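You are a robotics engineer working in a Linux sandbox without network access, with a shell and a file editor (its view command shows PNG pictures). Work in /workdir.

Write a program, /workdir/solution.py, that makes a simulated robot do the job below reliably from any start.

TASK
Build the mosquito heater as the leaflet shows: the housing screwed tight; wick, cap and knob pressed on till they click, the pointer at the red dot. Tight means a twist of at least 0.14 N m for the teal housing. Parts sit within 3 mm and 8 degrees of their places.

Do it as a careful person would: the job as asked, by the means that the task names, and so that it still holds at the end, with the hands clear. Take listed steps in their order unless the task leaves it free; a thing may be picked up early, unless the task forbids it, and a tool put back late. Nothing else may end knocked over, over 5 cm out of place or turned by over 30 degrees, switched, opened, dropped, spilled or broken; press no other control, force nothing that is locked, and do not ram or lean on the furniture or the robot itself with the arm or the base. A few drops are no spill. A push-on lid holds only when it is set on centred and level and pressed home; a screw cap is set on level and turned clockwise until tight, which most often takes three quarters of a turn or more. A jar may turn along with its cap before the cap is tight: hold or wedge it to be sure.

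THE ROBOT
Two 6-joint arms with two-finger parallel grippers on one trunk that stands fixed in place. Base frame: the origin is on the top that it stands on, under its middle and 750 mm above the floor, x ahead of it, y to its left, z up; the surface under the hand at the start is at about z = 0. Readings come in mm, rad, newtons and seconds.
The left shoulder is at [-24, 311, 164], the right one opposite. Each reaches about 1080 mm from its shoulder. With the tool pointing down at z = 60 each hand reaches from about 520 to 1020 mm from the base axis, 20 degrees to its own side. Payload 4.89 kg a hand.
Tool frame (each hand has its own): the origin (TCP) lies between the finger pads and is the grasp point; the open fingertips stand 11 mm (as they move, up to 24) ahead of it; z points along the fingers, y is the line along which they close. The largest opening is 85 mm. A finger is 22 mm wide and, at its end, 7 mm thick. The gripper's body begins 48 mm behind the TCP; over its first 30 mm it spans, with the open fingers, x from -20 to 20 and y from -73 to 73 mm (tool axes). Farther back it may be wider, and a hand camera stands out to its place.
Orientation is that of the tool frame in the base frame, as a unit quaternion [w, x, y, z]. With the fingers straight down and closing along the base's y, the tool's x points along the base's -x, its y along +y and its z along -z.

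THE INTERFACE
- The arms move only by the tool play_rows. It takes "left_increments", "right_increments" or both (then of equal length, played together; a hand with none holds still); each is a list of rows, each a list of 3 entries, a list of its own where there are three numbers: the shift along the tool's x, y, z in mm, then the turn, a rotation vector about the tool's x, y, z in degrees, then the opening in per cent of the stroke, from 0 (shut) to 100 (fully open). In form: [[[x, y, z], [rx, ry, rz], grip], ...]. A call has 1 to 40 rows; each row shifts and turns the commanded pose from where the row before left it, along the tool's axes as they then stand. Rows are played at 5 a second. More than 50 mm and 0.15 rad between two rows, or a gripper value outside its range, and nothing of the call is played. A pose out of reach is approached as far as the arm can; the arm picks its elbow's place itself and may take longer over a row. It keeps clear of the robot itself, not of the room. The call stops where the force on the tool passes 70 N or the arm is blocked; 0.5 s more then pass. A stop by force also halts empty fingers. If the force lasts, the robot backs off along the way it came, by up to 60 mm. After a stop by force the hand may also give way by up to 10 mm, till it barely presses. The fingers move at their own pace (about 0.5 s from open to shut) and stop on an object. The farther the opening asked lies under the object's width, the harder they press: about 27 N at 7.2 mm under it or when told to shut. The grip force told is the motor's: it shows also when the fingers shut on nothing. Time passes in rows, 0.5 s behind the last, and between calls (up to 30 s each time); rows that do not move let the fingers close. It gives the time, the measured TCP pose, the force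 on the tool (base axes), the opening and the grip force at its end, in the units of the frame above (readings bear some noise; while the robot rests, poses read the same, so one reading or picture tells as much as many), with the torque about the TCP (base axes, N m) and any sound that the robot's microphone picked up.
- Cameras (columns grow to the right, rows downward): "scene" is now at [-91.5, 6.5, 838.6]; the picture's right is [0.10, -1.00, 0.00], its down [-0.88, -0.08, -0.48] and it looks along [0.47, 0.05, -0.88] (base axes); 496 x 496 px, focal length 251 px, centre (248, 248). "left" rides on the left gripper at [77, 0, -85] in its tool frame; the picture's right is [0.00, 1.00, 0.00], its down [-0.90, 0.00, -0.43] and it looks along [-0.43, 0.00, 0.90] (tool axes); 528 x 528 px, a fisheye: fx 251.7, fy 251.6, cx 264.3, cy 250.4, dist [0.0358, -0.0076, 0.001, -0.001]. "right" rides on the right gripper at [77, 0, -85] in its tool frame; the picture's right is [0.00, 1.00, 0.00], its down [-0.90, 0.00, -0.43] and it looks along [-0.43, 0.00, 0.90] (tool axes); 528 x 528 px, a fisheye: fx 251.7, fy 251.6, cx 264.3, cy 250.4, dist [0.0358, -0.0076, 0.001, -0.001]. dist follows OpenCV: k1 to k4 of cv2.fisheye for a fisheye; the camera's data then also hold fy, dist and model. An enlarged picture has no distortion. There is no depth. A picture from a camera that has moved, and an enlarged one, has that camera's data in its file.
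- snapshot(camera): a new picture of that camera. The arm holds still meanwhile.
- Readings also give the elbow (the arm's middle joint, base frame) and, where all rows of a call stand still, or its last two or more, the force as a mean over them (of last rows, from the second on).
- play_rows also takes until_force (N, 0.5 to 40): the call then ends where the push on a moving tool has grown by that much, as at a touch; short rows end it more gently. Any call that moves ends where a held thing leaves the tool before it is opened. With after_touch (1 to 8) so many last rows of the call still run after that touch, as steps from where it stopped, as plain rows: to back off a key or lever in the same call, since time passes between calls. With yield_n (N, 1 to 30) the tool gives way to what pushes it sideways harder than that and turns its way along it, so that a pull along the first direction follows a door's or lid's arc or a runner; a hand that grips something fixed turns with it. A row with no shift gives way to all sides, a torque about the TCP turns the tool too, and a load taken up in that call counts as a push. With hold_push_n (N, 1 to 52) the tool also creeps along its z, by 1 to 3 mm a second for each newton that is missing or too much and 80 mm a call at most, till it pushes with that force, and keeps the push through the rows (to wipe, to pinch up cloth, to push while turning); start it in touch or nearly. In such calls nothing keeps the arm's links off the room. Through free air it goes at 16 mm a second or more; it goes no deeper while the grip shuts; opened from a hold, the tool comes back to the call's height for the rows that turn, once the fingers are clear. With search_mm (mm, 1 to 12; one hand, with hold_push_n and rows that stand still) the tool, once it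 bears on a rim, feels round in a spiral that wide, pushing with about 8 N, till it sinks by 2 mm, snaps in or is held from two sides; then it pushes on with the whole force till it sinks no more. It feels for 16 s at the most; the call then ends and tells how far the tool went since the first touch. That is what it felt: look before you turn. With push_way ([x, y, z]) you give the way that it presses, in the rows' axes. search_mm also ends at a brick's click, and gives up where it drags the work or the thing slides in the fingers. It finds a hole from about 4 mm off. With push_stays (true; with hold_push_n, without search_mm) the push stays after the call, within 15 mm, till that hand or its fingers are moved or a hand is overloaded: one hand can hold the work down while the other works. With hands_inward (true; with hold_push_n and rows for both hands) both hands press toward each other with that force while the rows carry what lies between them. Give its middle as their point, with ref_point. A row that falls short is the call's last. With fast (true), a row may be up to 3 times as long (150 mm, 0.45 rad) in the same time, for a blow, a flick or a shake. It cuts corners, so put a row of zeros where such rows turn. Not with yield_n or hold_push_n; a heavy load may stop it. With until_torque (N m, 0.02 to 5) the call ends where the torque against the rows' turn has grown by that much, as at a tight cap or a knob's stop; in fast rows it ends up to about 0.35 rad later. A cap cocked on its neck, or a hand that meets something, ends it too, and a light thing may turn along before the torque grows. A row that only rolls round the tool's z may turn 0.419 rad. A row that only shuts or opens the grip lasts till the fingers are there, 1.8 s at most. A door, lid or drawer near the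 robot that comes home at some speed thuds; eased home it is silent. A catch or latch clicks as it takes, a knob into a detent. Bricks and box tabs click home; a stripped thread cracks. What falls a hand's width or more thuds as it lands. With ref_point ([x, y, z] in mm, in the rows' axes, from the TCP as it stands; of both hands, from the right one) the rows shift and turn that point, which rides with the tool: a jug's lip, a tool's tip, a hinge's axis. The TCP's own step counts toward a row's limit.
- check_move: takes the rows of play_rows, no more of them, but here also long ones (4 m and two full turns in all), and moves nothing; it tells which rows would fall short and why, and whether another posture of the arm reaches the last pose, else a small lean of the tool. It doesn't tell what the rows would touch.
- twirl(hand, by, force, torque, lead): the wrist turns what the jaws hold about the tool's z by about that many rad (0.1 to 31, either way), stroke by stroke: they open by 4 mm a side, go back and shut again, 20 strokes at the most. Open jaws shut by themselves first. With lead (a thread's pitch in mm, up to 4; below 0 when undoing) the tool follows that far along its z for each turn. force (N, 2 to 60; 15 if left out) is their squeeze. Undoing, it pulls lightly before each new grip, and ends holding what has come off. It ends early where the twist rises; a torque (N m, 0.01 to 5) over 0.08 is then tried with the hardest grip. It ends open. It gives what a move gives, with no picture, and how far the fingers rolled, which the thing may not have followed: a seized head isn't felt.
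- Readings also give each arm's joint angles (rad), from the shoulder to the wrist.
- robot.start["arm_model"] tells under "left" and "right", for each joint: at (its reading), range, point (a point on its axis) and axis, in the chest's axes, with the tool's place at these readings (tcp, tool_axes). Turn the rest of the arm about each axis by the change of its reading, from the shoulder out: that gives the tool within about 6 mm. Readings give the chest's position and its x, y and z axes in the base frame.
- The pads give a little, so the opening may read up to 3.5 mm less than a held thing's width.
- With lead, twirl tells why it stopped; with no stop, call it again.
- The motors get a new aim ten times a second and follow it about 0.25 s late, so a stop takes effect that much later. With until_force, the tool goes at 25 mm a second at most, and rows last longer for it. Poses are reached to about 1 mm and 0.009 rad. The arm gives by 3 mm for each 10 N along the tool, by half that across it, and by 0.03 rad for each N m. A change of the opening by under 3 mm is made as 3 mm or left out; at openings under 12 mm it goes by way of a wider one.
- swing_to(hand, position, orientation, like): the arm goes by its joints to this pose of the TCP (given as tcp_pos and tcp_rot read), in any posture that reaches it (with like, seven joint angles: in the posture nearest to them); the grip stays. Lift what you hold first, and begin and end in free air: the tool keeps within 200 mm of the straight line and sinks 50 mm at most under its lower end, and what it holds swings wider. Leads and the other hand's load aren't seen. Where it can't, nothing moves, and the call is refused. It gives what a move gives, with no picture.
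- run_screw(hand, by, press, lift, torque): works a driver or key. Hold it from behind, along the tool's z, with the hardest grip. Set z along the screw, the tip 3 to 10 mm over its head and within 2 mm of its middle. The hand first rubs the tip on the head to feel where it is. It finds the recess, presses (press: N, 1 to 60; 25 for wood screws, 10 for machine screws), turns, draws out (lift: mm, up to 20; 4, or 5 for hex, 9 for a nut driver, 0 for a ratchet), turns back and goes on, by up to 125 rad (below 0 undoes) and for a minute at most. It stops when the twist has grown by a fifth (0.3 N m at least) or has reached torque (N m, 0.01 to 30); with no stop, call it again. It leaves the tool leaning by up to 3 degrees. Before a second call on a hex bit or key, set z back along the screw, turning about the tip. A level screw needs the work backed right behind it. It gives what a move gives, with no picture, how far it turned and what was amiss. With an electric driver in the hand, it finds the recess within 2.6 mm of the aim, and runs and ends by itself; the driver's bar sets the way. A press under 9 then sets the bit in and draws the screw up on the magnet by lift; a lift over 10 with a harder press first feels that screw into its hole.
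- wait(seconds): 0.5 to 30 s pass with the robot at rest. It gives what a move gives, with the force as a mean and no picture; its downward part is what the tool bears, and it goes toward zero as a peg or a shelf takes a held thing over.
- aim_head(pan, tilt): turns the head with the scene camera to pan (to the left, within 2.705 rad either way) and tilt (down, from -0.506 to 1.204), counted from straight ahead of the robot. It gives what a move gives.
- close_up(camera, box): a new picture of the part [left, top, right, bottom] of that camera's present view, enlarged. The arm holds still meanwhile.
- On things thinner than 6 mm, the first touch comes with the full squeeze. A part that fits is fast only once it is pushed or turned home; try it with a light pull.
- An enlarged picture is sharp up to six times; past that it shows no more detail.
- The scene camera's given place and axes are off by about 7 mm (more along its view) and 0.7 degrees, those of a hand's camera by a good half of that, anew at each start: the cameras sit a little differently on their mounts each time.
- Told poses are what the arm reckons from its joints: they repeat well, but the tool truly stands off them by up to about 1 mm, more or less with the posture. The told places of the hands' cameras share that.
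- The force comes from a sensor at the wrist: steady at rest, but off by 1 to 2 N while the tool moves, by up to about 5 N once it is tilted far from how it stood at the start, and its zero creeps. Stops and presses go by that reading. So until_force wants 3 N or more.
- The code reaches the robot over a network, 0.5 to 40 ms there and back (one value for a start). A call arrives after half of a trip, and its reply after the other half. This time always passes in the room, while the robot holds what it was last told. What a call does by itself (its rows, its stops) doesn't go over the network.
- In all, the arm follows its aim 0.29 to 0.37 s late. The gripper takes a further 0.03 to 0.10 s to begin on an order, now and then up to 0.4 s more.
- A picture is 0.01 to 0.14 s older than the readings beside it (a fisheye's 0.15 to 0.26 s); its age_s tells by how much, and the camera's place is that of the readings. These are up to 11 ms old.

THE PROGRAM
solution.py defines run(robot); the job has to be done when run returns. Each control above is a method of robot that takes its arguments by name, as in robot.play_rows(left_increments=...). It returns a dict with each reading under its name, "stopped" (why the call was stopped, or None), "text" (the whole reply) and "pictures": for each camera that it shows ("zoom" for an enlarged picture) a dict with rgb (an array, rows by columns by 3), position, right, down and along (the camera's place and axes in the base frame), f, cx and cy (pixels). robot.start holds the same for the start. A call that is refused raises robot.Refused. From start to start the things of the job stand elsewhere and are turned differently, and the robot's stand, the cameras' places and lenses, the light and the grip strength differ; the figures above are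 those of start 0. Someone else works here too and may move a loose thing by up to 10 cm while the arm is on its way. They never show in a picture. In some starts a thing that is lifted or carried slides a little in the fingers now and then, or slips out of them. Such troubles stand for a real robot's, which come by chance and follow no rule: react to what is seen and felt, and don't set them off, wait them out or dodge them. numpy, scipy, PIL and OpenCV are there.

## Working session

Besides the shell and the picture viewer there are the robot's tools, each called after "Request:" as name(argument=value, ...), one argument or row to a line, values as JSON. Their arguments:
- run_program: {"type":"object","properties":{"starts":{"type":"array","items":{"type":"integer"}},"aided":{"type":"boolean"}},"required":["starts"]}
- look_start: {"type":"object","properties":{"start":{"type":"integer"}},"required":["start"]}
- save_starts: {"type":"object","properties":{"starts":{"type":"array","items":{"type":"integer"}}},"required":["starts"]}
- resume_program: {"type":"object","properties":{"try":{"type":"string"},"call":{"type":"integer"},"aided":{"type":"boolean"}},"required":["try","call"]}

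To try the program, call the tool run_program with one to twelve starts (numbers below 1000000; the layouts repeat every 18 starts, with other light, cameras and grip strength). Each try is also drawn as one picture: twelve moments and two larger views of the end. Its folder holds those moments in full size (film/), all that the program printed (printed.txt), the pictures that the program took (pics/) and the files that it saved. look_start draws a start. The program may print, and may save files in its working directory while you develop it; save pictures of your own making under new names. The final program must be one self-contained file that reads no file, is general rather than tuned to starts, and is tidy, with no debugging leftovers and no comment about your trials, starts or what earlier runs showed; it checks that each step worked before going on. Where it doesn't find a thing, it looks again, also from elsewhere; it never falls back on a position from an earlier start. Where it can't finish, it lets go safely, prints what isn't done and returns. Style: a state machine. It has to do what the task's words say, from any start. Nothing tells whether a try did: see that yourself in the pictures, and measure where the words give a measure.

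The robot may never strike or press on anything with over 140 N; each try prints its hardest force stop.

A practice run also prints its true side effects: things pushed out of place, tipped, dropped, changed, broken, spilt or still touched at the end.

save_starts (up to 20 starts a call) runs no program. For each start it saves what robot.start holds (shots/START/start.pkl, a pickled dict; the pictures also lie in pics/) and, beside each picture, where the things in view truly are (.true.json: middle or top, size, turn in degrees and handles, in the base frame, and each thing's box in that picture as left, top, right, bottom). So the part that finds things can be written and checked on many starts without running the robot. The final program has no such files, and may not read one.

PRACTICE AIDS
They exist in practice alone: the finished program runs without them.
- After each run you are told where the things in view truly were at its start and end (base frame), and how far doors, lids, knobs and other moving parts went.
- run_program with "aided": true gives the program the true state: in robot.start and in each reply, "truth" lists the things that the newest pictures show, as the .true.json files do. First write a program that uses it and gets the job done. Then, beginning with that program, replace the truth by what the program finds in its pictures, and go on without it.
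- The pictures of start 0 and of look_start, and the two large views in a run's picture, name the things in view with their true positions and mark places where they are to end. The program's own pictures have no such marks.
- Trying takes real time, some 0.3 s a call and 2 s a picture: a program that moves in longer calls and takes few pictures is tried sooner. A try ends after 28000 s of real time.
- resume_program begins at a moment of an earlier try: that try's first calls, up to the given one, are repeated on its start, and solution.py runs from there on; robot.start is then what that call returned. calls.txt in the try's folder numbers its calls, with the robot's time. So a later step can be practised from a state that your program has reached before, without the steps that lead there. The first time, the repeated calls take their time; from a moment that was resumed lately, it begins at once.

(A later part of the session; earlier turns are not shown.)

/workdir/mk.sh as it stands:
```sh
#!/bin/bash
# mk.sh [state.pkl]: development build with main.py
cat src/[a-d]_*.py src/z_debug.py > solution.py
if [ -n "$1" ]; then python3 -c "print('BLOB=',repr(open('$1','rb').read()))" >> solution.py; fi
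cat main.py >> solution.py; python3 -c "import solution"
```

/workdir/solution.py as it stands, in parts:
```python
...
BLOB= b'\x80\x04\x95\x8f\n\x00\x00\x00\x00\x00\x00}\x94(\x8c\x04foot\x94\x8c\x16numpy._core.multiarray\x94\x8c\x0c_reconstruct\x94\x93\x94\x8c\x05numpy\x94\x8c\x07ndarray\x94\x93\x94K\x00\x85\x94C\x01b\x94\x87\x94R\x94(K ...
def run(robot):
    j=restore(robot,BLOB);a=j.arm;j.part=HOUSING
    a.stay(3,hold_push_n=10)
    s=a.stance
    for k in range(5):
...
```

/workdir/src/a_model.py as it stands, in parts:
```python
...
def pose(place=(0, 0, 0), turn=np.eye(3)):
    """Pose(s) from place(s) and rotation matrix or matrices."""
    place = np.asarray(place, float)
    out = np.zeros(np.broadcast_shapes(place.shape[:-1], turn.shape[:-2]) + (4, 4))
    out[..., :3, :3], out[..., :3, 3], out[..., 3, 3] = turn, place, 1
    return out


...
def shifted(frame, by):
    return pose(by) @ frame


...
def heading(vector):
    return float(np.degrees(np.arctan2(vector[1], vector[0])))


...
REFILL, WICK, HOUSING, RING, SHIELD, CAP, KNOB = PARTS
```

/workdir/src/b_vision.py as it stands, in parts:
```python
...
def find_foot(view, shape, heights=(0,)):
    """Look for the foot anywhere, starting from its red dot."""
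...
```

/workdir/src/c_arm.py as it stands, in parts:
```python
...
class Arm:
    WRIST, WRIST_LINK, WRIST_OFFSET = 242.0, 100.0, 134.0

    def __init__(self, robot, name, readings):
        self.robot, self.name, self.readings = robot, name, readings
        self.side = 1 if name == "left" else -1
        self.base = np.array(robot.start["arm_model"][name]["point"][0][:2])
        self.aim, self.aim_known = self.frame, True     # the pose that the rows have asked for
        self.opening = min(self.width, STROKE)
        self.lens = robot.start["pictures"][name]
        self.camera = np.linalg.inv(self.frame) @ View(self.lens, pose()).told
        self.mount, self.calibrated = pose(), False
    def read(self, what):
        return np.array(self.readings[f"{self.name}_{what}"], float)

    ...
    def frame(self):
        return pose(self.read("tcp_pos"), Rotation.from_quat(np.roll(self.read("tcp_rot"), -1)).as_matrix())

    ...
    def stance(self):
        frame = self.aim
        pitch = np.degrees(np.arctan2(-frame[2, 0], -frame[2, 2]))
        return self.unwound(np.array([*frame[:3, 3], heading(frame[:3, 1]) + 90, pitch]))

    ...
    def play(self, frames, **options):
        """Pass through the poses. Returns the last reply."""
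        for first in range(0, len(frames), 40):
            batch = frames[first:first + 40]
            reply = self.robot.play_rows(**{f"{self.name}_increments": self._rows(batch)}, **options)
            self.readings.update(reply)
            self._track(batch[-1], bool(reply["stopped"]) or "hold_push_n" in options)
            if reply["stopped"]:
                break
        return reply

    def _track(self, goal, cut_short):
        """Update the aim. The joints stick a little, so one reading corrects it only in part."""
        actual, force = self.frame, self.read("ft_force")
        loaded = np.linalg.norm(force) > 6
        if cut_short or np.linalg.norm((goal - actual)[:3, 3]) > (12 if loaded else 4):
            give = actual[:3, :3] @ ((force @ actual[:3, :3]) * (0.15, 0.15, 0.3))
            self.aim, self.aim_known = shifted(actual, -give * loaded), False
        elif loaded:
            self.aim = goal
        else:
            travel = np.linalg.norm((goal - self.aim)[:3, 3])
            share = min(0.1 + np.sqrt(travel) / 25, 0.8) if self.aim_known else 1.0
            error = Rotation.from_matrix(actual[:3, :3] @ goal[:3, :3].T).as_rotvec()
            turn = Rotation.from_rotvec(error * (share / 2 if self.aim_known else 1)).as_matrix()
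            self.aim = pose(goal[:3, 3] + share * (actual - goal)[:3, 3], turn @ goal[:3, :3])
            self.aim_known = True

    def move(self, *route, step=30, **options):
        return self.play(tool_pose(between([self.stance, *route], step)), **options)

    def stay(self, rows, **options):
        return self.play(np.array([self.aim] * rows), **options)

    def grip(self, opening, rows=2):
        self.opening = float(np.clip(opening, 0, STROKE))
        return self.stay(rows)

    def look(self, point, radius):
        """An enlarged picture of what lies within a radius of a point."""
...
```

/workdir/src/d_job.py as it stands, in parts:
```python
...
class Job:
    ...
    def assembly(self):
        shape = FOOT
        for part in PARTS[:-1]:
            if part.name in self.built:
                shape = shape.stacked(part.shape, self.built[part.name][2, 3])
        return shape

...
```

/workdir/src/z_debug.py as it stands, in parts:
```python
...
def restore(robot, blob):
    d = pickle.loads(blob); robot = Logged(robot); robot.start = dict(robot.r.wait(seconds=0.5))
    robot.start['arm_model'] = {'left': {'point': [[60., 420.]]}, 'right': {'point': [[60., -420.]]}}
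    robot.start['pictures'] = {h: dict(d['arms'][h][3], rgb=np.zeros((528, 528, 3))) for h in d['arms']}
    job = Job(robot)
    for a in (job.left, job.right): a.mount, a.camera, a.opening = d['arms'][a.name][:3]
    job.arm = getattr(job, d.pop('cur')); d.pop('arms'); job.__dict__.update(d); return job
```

```bash
cd /workdir; sed -n '1,2p;120,127p' runs/010_start15/calls.txt; tail -2 runs/010_start15/calls.txt; python3 - <<'E'
import re
s=open('src/c_arm.py').read()
a=s.index('            self._track(batch');b=s.index('        elif loaded:')
s=s[:a]+'''            self._track(batch[-1], reply["stopped"], "hold_push_n" in options)
            if reply["stopped"]:
                break
        return reply

    def _track(self, goal, stopped, pushed):
        """Update the aim. The joints stick a little, so one reading corrects it only in part."""
        actual, force = self.frame, self.read("ft_force")
        loaded = np.linalg.norm(force) > 6
        if pushed and not stopped:
            self.aim = shifted(goal, ((actual - goal)[2, 3] - self.GIVE * force[2]) * Z)
        elif stopped or np.linalg.norm((goal - actual)[:3, 3]) > (12 if loaded else 4):
            self.aim, self.aim_known = actual, False
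'''+s[b:]
s=s.replace("242.0, 100.0, 134.0\n","242.0, 100.0, 134.0\n    GIVE = 0.3      # mm for each newton along the tool\n")
open('src/c_arm.py','w').write(s)
E
cat > main.py <<'E'
def run(robot):
    j=restore(robot,BLOB);a=j.arm;j.part=HOUSING
    j.built['housing']=pose([0,0,24]);j.held=None
    def turn(d,f):
        r=robot.play_rows(right_increments=[[[0,0,0],[0,0,d],0]]+[[[0,0,0],[0,0,0],0]]*2,hold_push_n=f);a.readings.update(r)
        print('%.1f'%heading(a.frame[:3,0]),a.frame[2,3],a.read('ft_force')[2],a.read('ft_torque')[2],r.get('heard',''),end=' | ')
    turn(0,25)
    for i in range(5):turn(4,25)
    for i in range(22):
        turn(1.5,25)
        if a.read('ft_torque')[2]>.9:break
    print('back')
    for i in range(10):turn(-1,25)
    a.grip(70);a.move([*a.stance[:2],125,0,0]);a.stay(1)
    f=find_foot(a.look(np.array([140,-20,20.]),90),j.assembly());print(f.frame[:3,3],heading(f.frame[:3,0]))
E
./mk.sh runs/009_start15/state_housing.pkl
```

```text
1 8.0 s play_rows
2 14.9 s play_rows
120 205.1 s play_rows
121 210.2 s play_rows
122 211.1 s play_rows
123 211.1 s close_up
124 213.8 s play_rows
125 215.7 s play_rows
126 217.8 s play_rows
127 219.3 s wait
132 225.4 s close_up
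133 227.1 s close_up
```

```bash
cd /workdir && cat mk.sh && cat main.py && cat src/a_model.py src/b_vision.py
```

```text
#!/bin/bash
# mk.sh [state.pkl]: development build with main.py
cat src/[a-d]_*.py src/z_debug.py > solution.py
if [ -n "$1" ]; then python3 -c "print('BLOB=',repr(open('$1','rb').read()))" >> solution.py; fi
cat main.py >> solution.py; python3 -c "import solution"
def run(robot):
    j=restore(robot,BLOB);a=j.arm;j.part=HOUSING
    j.built['housing']=pose([0,0,24]);j.held=None
    def turn(d,f):
        r=robot.play_rows(right_increments=[[[0,0,0],[0,0,d],0]]+[[[0,0,0],[0,0,0],0]]*2,hold_push_n=f);a.readings.update(r)
        print('%.1f'%heading(a.frame[:3,0]),a.frame[2,3],a.read('ft_force')[2],a.read('ft_torque')[2],r.get('heard',''),end=' | ')
    turn(0,25)
    for i in range(5):turn(4,25)
    for i in range(22):
        turn(1.5,25)
        if a.read('ft_torque')[2]>.9:break
    print('back')
    for i in range(10):turn(-1,25)
    a.grip(70);a.move([*a.stance[:2],125,0,0]);a.stay(1)
    f=find_foot(a.look(np.array([140,-20,20.]),90),j.assembly());print(f.frame[:3,3],heading(f.frame[:3,0]))
"""Builds the mosquito heater in the leaflet's order with two arms.

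Things are found by fitting their outlines to pictures of the hand cameras,
which are first calibrated on the heater's foot. A state machine then takes
each part through: find, pick, carry, insert, fasten, inspect.
Lengths are in mm, angles in degrees, poses are 4 x 4 matrices in the base frame.
"""
import itertools
from dataclasses import dataclass, field

import cv2
import numpy as np
from scipy.optimize import least_squares
from scipy.spatial.transform import Rotation

X, Y, Z = np.eye(3)


class Setback(Exception):
    """A step did not work out; the state machine decides how to go on."""


# ---------------------------------------------------------------- geometry

def pose(place=(0, 0, 0), turn=np.eye(3)):
    """Pose(s) from place(s) and rotation matrix or matrices."""
    place = np.asarray(place, float)
    out = np.zeros(np.broadcast_shapes(place.shape[:-1], turn.shape[:-2]) + (4, 4))
    out[..., :3, :3], out[..., :3, 3], out[..., 3, 3] = turn, place, 1
    return out


def about(axis, degrees):
    return Rotation.from_rotvec(np.multiply.outer(np.radians(degrees), axis)).as_matrix()


def shifted(frame, by):
    return pose(by) @ frame


def to_world(frame, points):
    return points @ np.swapaxes(frame[..., :3, :3], -1, -2) + frame[..., None, :3, 3]


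def to_local(frame, points):
    return (points - frame[:3, 3]) @ frame[:3, :3]


def on_axis(frame, height):
    return frame[..., :3, 3] + height * frame[..., :3, 2]


def unit(vectors):
    return vectors / (np.linalg.norm(vectors, axis=-1, keepdims=True) + 1e-12)


def heading(vector):
    return float(np.degrees(np.arctan2(vector[1], vector[0])))


def lean(frame):
    """Angle between a frame's z and the vertical."""
    return float(np.degrees(np.arccos(np.clip(frame[2, 2], -1, 1))))


def wrapped(degrees):
    return (degrees + 180) % 360 - 180


def grid(*axes):
    return np.stack(np.meshgrid(*axes, indexing="ij"), -1).reshape(-1, len(axes))


# ------------------------------------------------------- the things' shapes

def line_marks(start, end, count):
    """Edge samples (point, tangent) along a straight line."""
    start, end = np.array(start, float), np.array(end, float)
    return [(start + (end - start) * (i + 0.5) / count, unit(end - start)) for i in range(count)]


def circle_marks(middle, radius, count):
    turns = about(Z, np.arange(count) * 360 / count)
    return [(np.add(middle, radius * t[:, 0]), t[:, 1]) for t in turns]


def square_marks(half, height, count):
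    return [mark for t in about(Z, [0, 90, 180, 270])
            for mark in line_marks(t @ (half, -half, height), t @ (half, half, height), count)]


@dataclass
class Shape:
    """A thing in its own frame: z along its axis, from its underside."""
    colour: str
    tubes: list = field(default_factory=list)   # (inner radius, outer radius, from z, to z)
    rims: list = field(default_factory=list)    # circular edges (radius, z)
    marks: list = field(default_factory=list)   # other edges (point, tangent)

    @property
    def radius(self):
        return max(tube[1] for tube in self.tubes)

    @property
    def height(self):
        return max(tube[3] for tube in self.tubes)

    @property
    def reach(self):
        """Radius of the ball around its middle that holds it."""
        return float(np.hypot(self.radius, self.height / 2))

    def stacked(self, other, z):
        """This shape with another on its axis at height z."""
        return Shape(self.colour,
                     self.tubes + [(a, b, z + low, z + high) for a, b, low, high in other.tubes],
                     self.rims + [(r, z + h) for r, h in other.rims], self.marks)


# The foot's frame has its origin under the collar and its x toward the dial.
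DECK = 24.0
SHAFT = np.array([74.0, 0.0, DECK])
RED_DOT = SHAFT - 20 * Y
FOOT_MIDDLE = np.array([34.0, 0.0, DECK / 2])
FOOT_HALF = np.array([68.0, 30.0, DECK / 2])
FOOT = Shape(
    "white", tubes=[(20.8, 24.3, DECK, 36)],
    rims=[(20.8, 35.8), (21.6, 37), (23.6, 37), (24.3, 36)],
    marks=circle_marks(RED_DOT, 3, 16) + circle_marks(SHAFT + 9 * Z, 3, 12)
    + [mark for t in about(Z, [20, 70, 120, 170, 220]) for side in (-0.6, 0.6)
       for mark in line_marks(SHAFT + t @ (17.3, side, 0), SHAFT + t @ (20.7, side, 0), 3)])

TRAY_HALF, TRAY_FLOOR, TRAY_RIM = 85.0, 5.0, 11.0
TRAY = Shape("grey", marks=square_marks(TRAY_HALF, TRAY_RIM, 12)
             + square_marks(TRAY_HALF - 4, TRAY_RIM, 6))
HOLDER_RADIUS, HOLDER_TOP, HOLDER_FLOOR = 14.0, 54.0, 8.0


@dataclass
class Part:
    name: str
    shape: Shape
    width: float        # where it is gripped
    tips: float         # height on the part that the fingertips reach down to
    entry: float        # height of its underside over the table where it starts to engage
    seat: float         # the same when it is home
    fastening: str = ""
    reversible: bool = False


PARTS = [
    Part("refill", Shape("yellow", [(0, 20.2, 0, 38), (0, 15, 38, 44), (4.1, 9, 46, 56)],
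                         [(20.1, 0.5), (20.2, 17), (20.2, 29), (9, 46), (9, 56), (5.1, 56), (4.1, 55)]),
         width=40.4, tips=18, entry=37, seat=24),
    Part("wick", Shape("dark", [(0, 3.5, 0, 46), (0, 7.5, 46, 55), (0, 3.5, 55, 79)],
                       [(3.4, 0.8), (7.5, 46), (7.3, 54.7), (3.5, 55), (3.5, 79), (2.5, 80)]),
         width=7, tips=57, entry=80, seat=34, fastening="press"),
    Part("housing", Shape("teal", [(25, 29, 0, 70.5), (4.35, 25.3, 70.5, 73.5)],
                          [(29, 0), (25.5, 0), (29, 70.5), (25.3, 70.5), (25.3, 73.5), (24.3, 74.5),
                           (5.35, 74.5), (4.35, 73.5)]),
         width=58, tips=46, entry=44, seat=24.5, fastening="screw"),
    Part("ring", Shape("clay", [(4.3, 11, 1, 15)],
                       [(11, 1), (10, 0), (5.3, 0), (4.3, 1), (11, 15), (10, 16), (5.3, 16), (4.3, 15)]),
         width=22, tips=3.5, entry=114, seat=99, reversible=True),
    Part("shield", Shape("grey", [(11.8, 15, 0.5, 17.5)],
                         [(14.8, 0.5), (12, 0.5), (14.7, 17.7), (12.1, 17.6)]),
         width=30, tips=3.5, entry=115, seat=99, reversible=True),
    Part("cap", Shape("white", [(25.5, 29, 0, 24), (8, 27.5, 24, 27.4)],
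                      [(29, 0), (26, 0), (27.5, 27.4), (8, 30)]),
         width=58, tips=6, entry=99, seat=95, fastening="press"),
    Part("knob", Shape("dark", [(0, 14, 0, 12), (0, 13.1, 12, 15.8)], [(13.9, 0), (13.1, 15.8)]),
         width=28, tips=3.5, entry=34, seat=25, fastening="press"),
]
REFILL, WICK, HOUSING, RING, SHIELD, CAP, KNOB = PARTS


# ------------------------------------------------------------------ vision

class View:
    """An enlarged picture of a hand camera, with the camera's mounting error taken out."""

    def __init__(self, picture, mount):
        axes = np.column_stack([picture[k] for k in ("right", "down", "along")])
        self.told = pose(picture["position"], Rotation.from_matrix(axes).as_matrix())
        self.mount = mount
        self.focal = picture["f"]
        self.centre = np.array([picture["cx"], picture["cy"]]) - 0.5
        self.rgb = np.asarray(picture["rgb"], np.float32)
        self.tone = np.sqrt(self.rgb + 4)
        self.free = np.ones(self.rgb.shape[:2], np.float32)
        self._edges, self._colours = {}, {}

    @property
    def camera(self):
        return self.told @ self.mount

    @property
    def eye(self):
        return self.camera[:3, 3]

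    def project(self, points):
        local = to_local(self.camera, points)
        return self.centre + self.focal * local[..., :2] / np.maximum(local[..., 2:], 1)

    def scale(self, point):
        """Pixels per mm at a point."""
        return self.focal / max(to_local(self.camera, point)[2], 30)

    def block(self, points):
        """Leave out what the convex hull of these points covers."""
        hull = cv2.convexHull(np.clip(self.project(points), -5000, 5000).astype(np.int32))
        cv2.fillConvexPoly(self.free, hull, 0)

    @staticmethod
    def sample(image, pixels):
        flat = pixels.reshape(-1, 2).astype(np.float32)
        rows = np.resize(flat, (len(flat) // 4096 + 1, min(len(flat), 4096), 2))
        values = cv2.remap(image, rows, None, cv2.INTER_LINEAR).reshape((-1,) + image.shape[2:])
        return values[:len(flat)].reshape(pixels.shape[:-1] + image.shape[2:])

    def edges(self, blur):
        """Saturating edge strength, as a vector at twice the gradient's angle."""
        level = max(round(2 * np.log2(blur)), 0)
        if level not in self._edges:
            sigma = 2 ** (level / 2)
            smooth = cv2.GaussianBlur(self.tone, (0, 0), sigma) * sigma / 8
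            gx, gy = cv2.Sobel(smooth, -1, 1, 0), cv2.Sobel(smooth, -1, 0, 1)
            xx, yy, xy = (gx * gx).sum(2), (gy * gy).sum(2), (gx * gy).sum(2)
            size = np.sqrt(xx + yy + 1e-9)
            self._edges[level] = np.dstack([xx - yy, 2 * xy]) / (size * (size + 0.35))[..., None]
        return self._edges[level]

    def colour(self, name):
        """Mask of a colour class; the tests are loose, for the light varies."""
        if not self._colours:
            smooth = cv2.GaussianBlur(self.rgb, (0, 0), 1) + 3
            r, g, b = np.moveaxis(smooth, 2, 0)
            grey = smooth.max(2) < 1.45 * smooth.min(2)
            masks = {
                "yellow": (b < 0.36 * g) & (r > 0.95 * g) & (r < 1.7 * g),
                "teal": (g > 1.35 * r) & (b > 1.25 * r),
                "clay": (r > 1.5 * g) & (b > 0.45 * g),
                "red": (r > 1.7 * g) & (b > 0.7 * g),
                "grey": grey,
                "white": grey & (g > 0.75 * np.median(g)),
                "dark": grey & (g < 1.1 * np.median(g)),
            }
            self._colours = {key: mask.astype(np.float32) for key, mask in masks.items()}
        return self._colours[name]

    def shows(self, name, points):
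        return self.sample(self.colour(name), self.project(points))


def hidden_by(tubes, points, eye):
    """Which points lie behind the tubes as seen from eye, all in the tubes' frame."""
    way = eye - points
    rise = np.where(np.abs(way[..., 2]) < 1e-6, 1e-6, way[..., 2])
    a = (way[..., :2] ** 2).sum(-1) + 1e-9
    b = (way[..., :2] * points[..., :2]).sum(-1)
    c = (points[..., :2] ** 2).sum(-1)
    hidden = np.zeros(a.shape, bool)
    for inner, outer, low, high in tubes:
        t0, t1 = (low + 0.1 - points[..., 2]) / rise, (high - 0.1 - points[..., 2]) / rise
        t0, t1 = np.maximum(np.minimum(t0, t1), 0), np.minimum(np.maximum(t0, t1), 1)
        near, first, last = (c + t * (2 * b + a * t) for t in (np.clip(-b / a, t0, t1), t0, t1))
        hidden |= (t1 > t0) & (near < (outer - 0.2) ** 2) & (np.maximum(first, last) > (inner + 0.2) ** 2)
    return hidden


def outline(shape, poses, eye, density=1.0):
    """Edge points, tangents and their visibility for each pose of a shape."""
    marks = list(shape.marks)
    for radius, z in shape.rims:
        marks += circle_marks((0, 0, z), radius, int(density * (10 + 0.8 * radius)))
    marks = np.broadcast_to(np.array(marks, np.float32), (len(poses), len(marks), 2, 3))
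    points, tangents = [marks[:, :, 0]], [marks[:, :, 1]]
    eyes = np.einsum("ni,nij->nj", eye - poses[:, :3, 3], poses[:, :3, :3]).astype(np.float32)
    bearing, distance = np.arctan2(eyes[:, 1], eyes[:, 0]), np.hypot(eyes[:, 0], eyes[:, 1])
    for (_, radius, low, high), side in itertools.product(shape.tubes, (-1, 1)):
        angle = (bearing + side * np.arccos(radius / np.maximum(distance, radius)))[:, None]
        z = np.linspace(low, high, int(density * (high - low) / 5) + 2, dtype=np.float32)[1:-1]
        flank = np.stack(np.broadcast_arrays(radius * np.cos(angle), radius * np.sin(angle), z), -1)
        points.append(flank)
        tangents.append(np.broadcast_to(Z, flank.shape))
    points, tangents = np.concatenate(points, 1), np.concatenate(tangents, 1)
    visible = ~hidden_by(shape.tubes, points, eyes[:, None])
    return points, tangents, visible


def drawn(view, poses, points, tangents):
    """Pixels and edge normals of outline points."""
    pixels = view.project(to_world(poses, points))
    along = unit(view.project(to_world(poses, points + 0.1 * tangents)) - pixels)
    return pixels, along[..., ::-1] * (1, -1)


def likeness(view, shape, poses, blur):
    """How well the picture's edges, blurred by so many pixels, follow the outline at each pose."""
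    scores = []
    for batch in np.array_split(poses, len(poses) // 1500 + 1):
        points, tangents, visible = outline(shape, batch, view.eye)
        pixels, normals = drawn(view, batch, points, tangents)
        seen = visible * view.sample(view.free, pixels)
        edge = view.sample(view.edges(blur), pixels)
        nx, ny = normals[..., 0], normals[..., 1]
        match = edge[..., 0] * (nx * nx - ny * ny) + edge[..., 1] * 2 * nx * ny
        scores.append((match * seen).sum(1) / (0.7 * seen.sum(1) + 0.3 * visible.sum(1) + 1))
    return np.concatenate(scores)


def colour_share(view, shape, poses):
    """Share of a round shape's surface that shows its colour, for each pose."""
    points = np.array([((inner + 3 * outer) / 4 * np.cos(a), (inner + 3 * outer) / 4 * np.sin(a), z)
                       for inner, outer, low, high in shape.tubes
                       for z in (0.7 * low + 0.3 * high, high - 1) for a in np.arange(5) * 0.4 * np.pi])
    return view.shows(shape.colour, to_world(poses, points)).mean(1)


@dataclass
class Freedom:
    """The ways in which a pose may vary, each counted in mm."""
    shifts: tuple
    turns: tuple = ()
    pivot: tuple = (0, 0, 0)    # in the thing's frame
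    lever: float = 30.0         # turns count as the travel at this distance

    def __len__(self):
        return len(self.shifts) + len(self.turns)

    def vary(self, frame, amounts):
        amounts, count = np.atleast_2d(amounts), len(self.shifts)
        turn = Rotation.from_rotvec(
            amounts[:, count:] @ np.reshape(self.turns, (-1, 3)) / self.lever).as_matrix() @ frame[:3, :3]
        pivot = frame[:3, :3] @ self.pivot + frame[:3, 3]
        return pose(pivot + amounts[:, :count] @ np.array(self.shifts) - turn @ self.pivot, turn)

    def around(self, frame, spans, step):
        return self.vary(frame, grid(*(step * np.arange(-(s // step), s // step + 1) for s in spans)))


@dataclass
class Fit:
    """A pose found in a picture, with the edge points that bear it out."""
    frame: np.ndarray
    score: float = 0.0      # likeness at the finest scale
    support: float = 0.0    # share of the outline that lies on an edge
    points: np.ndarray = None
    pixels: np.ndarray = None
    normals: np.ndarray = None

    def misses(self, view, frame):
        """Distance in pixels of each edge point from its outline at this pose."""
        return ((view.project(to_world(frame, self.points)) - self.pixels) * self.normals).sum(-1)


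def nearest_edges(view, shape, frame, window):
    """Pair the outline with the edges within a window (pixels) of it."""
    points, tangents, visible = (v[0] for v in outline(shape, frame[None], view.eye, 2.0))
    pixels, normals = drawn(view, frame, points, tangents)
    seen = visible & (view.sample(view.free, pixels) > 0.9)
    points, pixels, normals = points[seen], pixels[seen], normals[seen]
    if len(points) < 12:
        return Fit(frame, 0, 0, points, pixels, normals)
    offsets = 0.5 * np.arange(-int(2 * window) - 3, int(2 * window) + 4)
    across = pixels[:, None] + offsets[:, None] * normals[:, None]
    sideways = (normals[:, ::-1] * (1, -1))[:, None]
    smooth = cv2.GaussianBlur(view.tone, (0, 0), 0.8)
    profile = np.mean([view.sample(smooth, across + s * sideways) for s in (-2, -1, 0, 1, 2)], 0)
    slope = np.linalg.norm(profile[:, 2:] - profile[:, :-2], axis=-1)
    before, here, after, offsets = slope[:, :-2], slope[:, 1:-1], slope[:, 2:], offsets[2:-2]
    peaks = (here >= before) & (here > after) & (here > 0.12)
    best = np.arange(len(here)), (peaks * np.sqrt(here) * np.exp(-(offsets / window) ** 2)).argmax(1)
    bend = np.minimum(before[best] - 2 * here[best] + after[best], -1e-6)
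    offset = offsets[best[1]] + 0.25 * (before[best] - after[best]) / bend
    found = peaks[best]
    return Fit(frame, 0, found.sum() / max(seen.sum(), 0.3 * visible.sum()), points[found],
               (pixels + offset[:, None] * normals)[found], normals[found])


def polish(view, shape, frame, freedom):
    """Draw a nearly right pose onto the picture's edges."""
    scale = view.scale(frame[:3, 3])
    for window in (0.7, 0.5, 0.35, 0.35):
        fit = nearest_edges(view, shape, frame, max(window * scale, 1.2))
        if len(fit.points) < 12:
            return Fit(frame)
        miss = fit.misses(view, frame) / scale
        slopes = (fit.misses(view, freedom.vary(frame, 0.01 * np.eye(len(freedom)))) / scale - miss) / 0.01
        weighted = slopes / (1 + (miss / max(0.15, 0.5 / scale)) ** 2)
        step = np.linalg.solve(weighted @ slopes.T + 0.02 * np.eye(len(freedom)), -weighted @ miss)
        frame = freedom.vary(frame, step)[0]
    fit.frame, fit.score = frame, float(likeness(view, shape, frame[None], 0.25 * scale)[0])
    return fit


def best_fit(view, shape, poses, freedom, step, keep=8):
    """Search coarse to fine, from poses that lie about one step apart."""
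    if not len(poses):
        return Fit(pose())
    scale = view.scale(poses[:, :3, 3].mean(0))
    neighbours = grid(*[(-1, 0, 1)] * len(freedom))
    while True:
        scores = likeness(view, shape, poses, 0.5 * step * scale)
        ranked = poses[np.argsort(-scores)[:50 * keep]]
        if step * scale < 0.8 or step < 0.3:
            return max((polish(view, shape, frame, freedom) for frame in ranked[:2]), key=lambda f: f.score)
        kept = []
        while len(ranked) and len(kept) < keep:
            kept.append(ranked[0])
            gap = np.abs((ranked - ranked[0]) * (freedom.lever, freedom.lever, freedom.lever, 1))
            ranked = ranked[gap.max((1, 2)) > 0.9 * step]
        step *= 0.6
        poses = np.concatenate([freedom.vary(frame, step * neighbours) for frame in kept])


WORK_AREA = grid(np.arange(-80, 216, 2.0), np.arange(-350, 351, 2.0), [0.0])
FOOT_FREEDOM = Freedom((X, Y, Z), (Z,), tuple(FOOT_MIDDLE), 40)


def find_foot(view, shape, heights=(0,)):
    """Look for the foot anywhere, starting from its red dot."""
    poses = []
    for z in heights:
        dots = WORK_AREA + (DECK + z) * Z
        dots = dots[view.shows("red", dots) > 0.5]
        for dot in dots:
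            if view.shows("grey", dot + about(Z, np.arange(0, 360, 45)) @ (6 * X)).mean() > 0.6:
                turns = about(Z, np.arange(0, 360, 2))
                poses.extend(pose(dot - turns @ RED_DOT, turns))
    return best_fit(view, shape, np.array(poses), FOOT_FREEDOM, 2)


def find_tray(view, side):
    places = grid(np.arange(-30, 181, 4.0), side * np.arange(110, 301, 4.0), [0.0])
    floor = grid([-50, 0, 50], [-50, 0, 50], [TRAY_FLOOR])
    places = places[view.shows("grey", places[:, None] + floor).mean(1) > 0.5]
    poses = pose(places[:, None], about(Z, np.arange(-45, 45, 3))).reshape(-1, 4, 4)
    return best_fit(view, TRAY, poses, Freedom((X, Y), (Z,), lever=TRAY_HALF), 4)


def pointer_of(view, knob):
    """The knob's pose turned so that its x lies along the white pointer, or None."""
    angles = np.arange(0, 360, 1.0)
    spokes = to_world(knob @ pose(turn=about(Z, angles)), grid(np.arange(6, 11.5), [0], [16]))
    light = view.sample(view.rgb, view.project(spokes)).mean((1, 2))
    if light.max() < 1.4 * np.median(light):
        return None
    offsets = wrapped(angles - angles[light.argmax()])
    weight = np.maximum(light - (light.max() + np.median(light)) / 2, 0) * (np.abs(offsets) < 30)
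    return knob @ pose(turn=about(Z, angles[light.argmax()] + np.average(offsets, weights=weight)))
```

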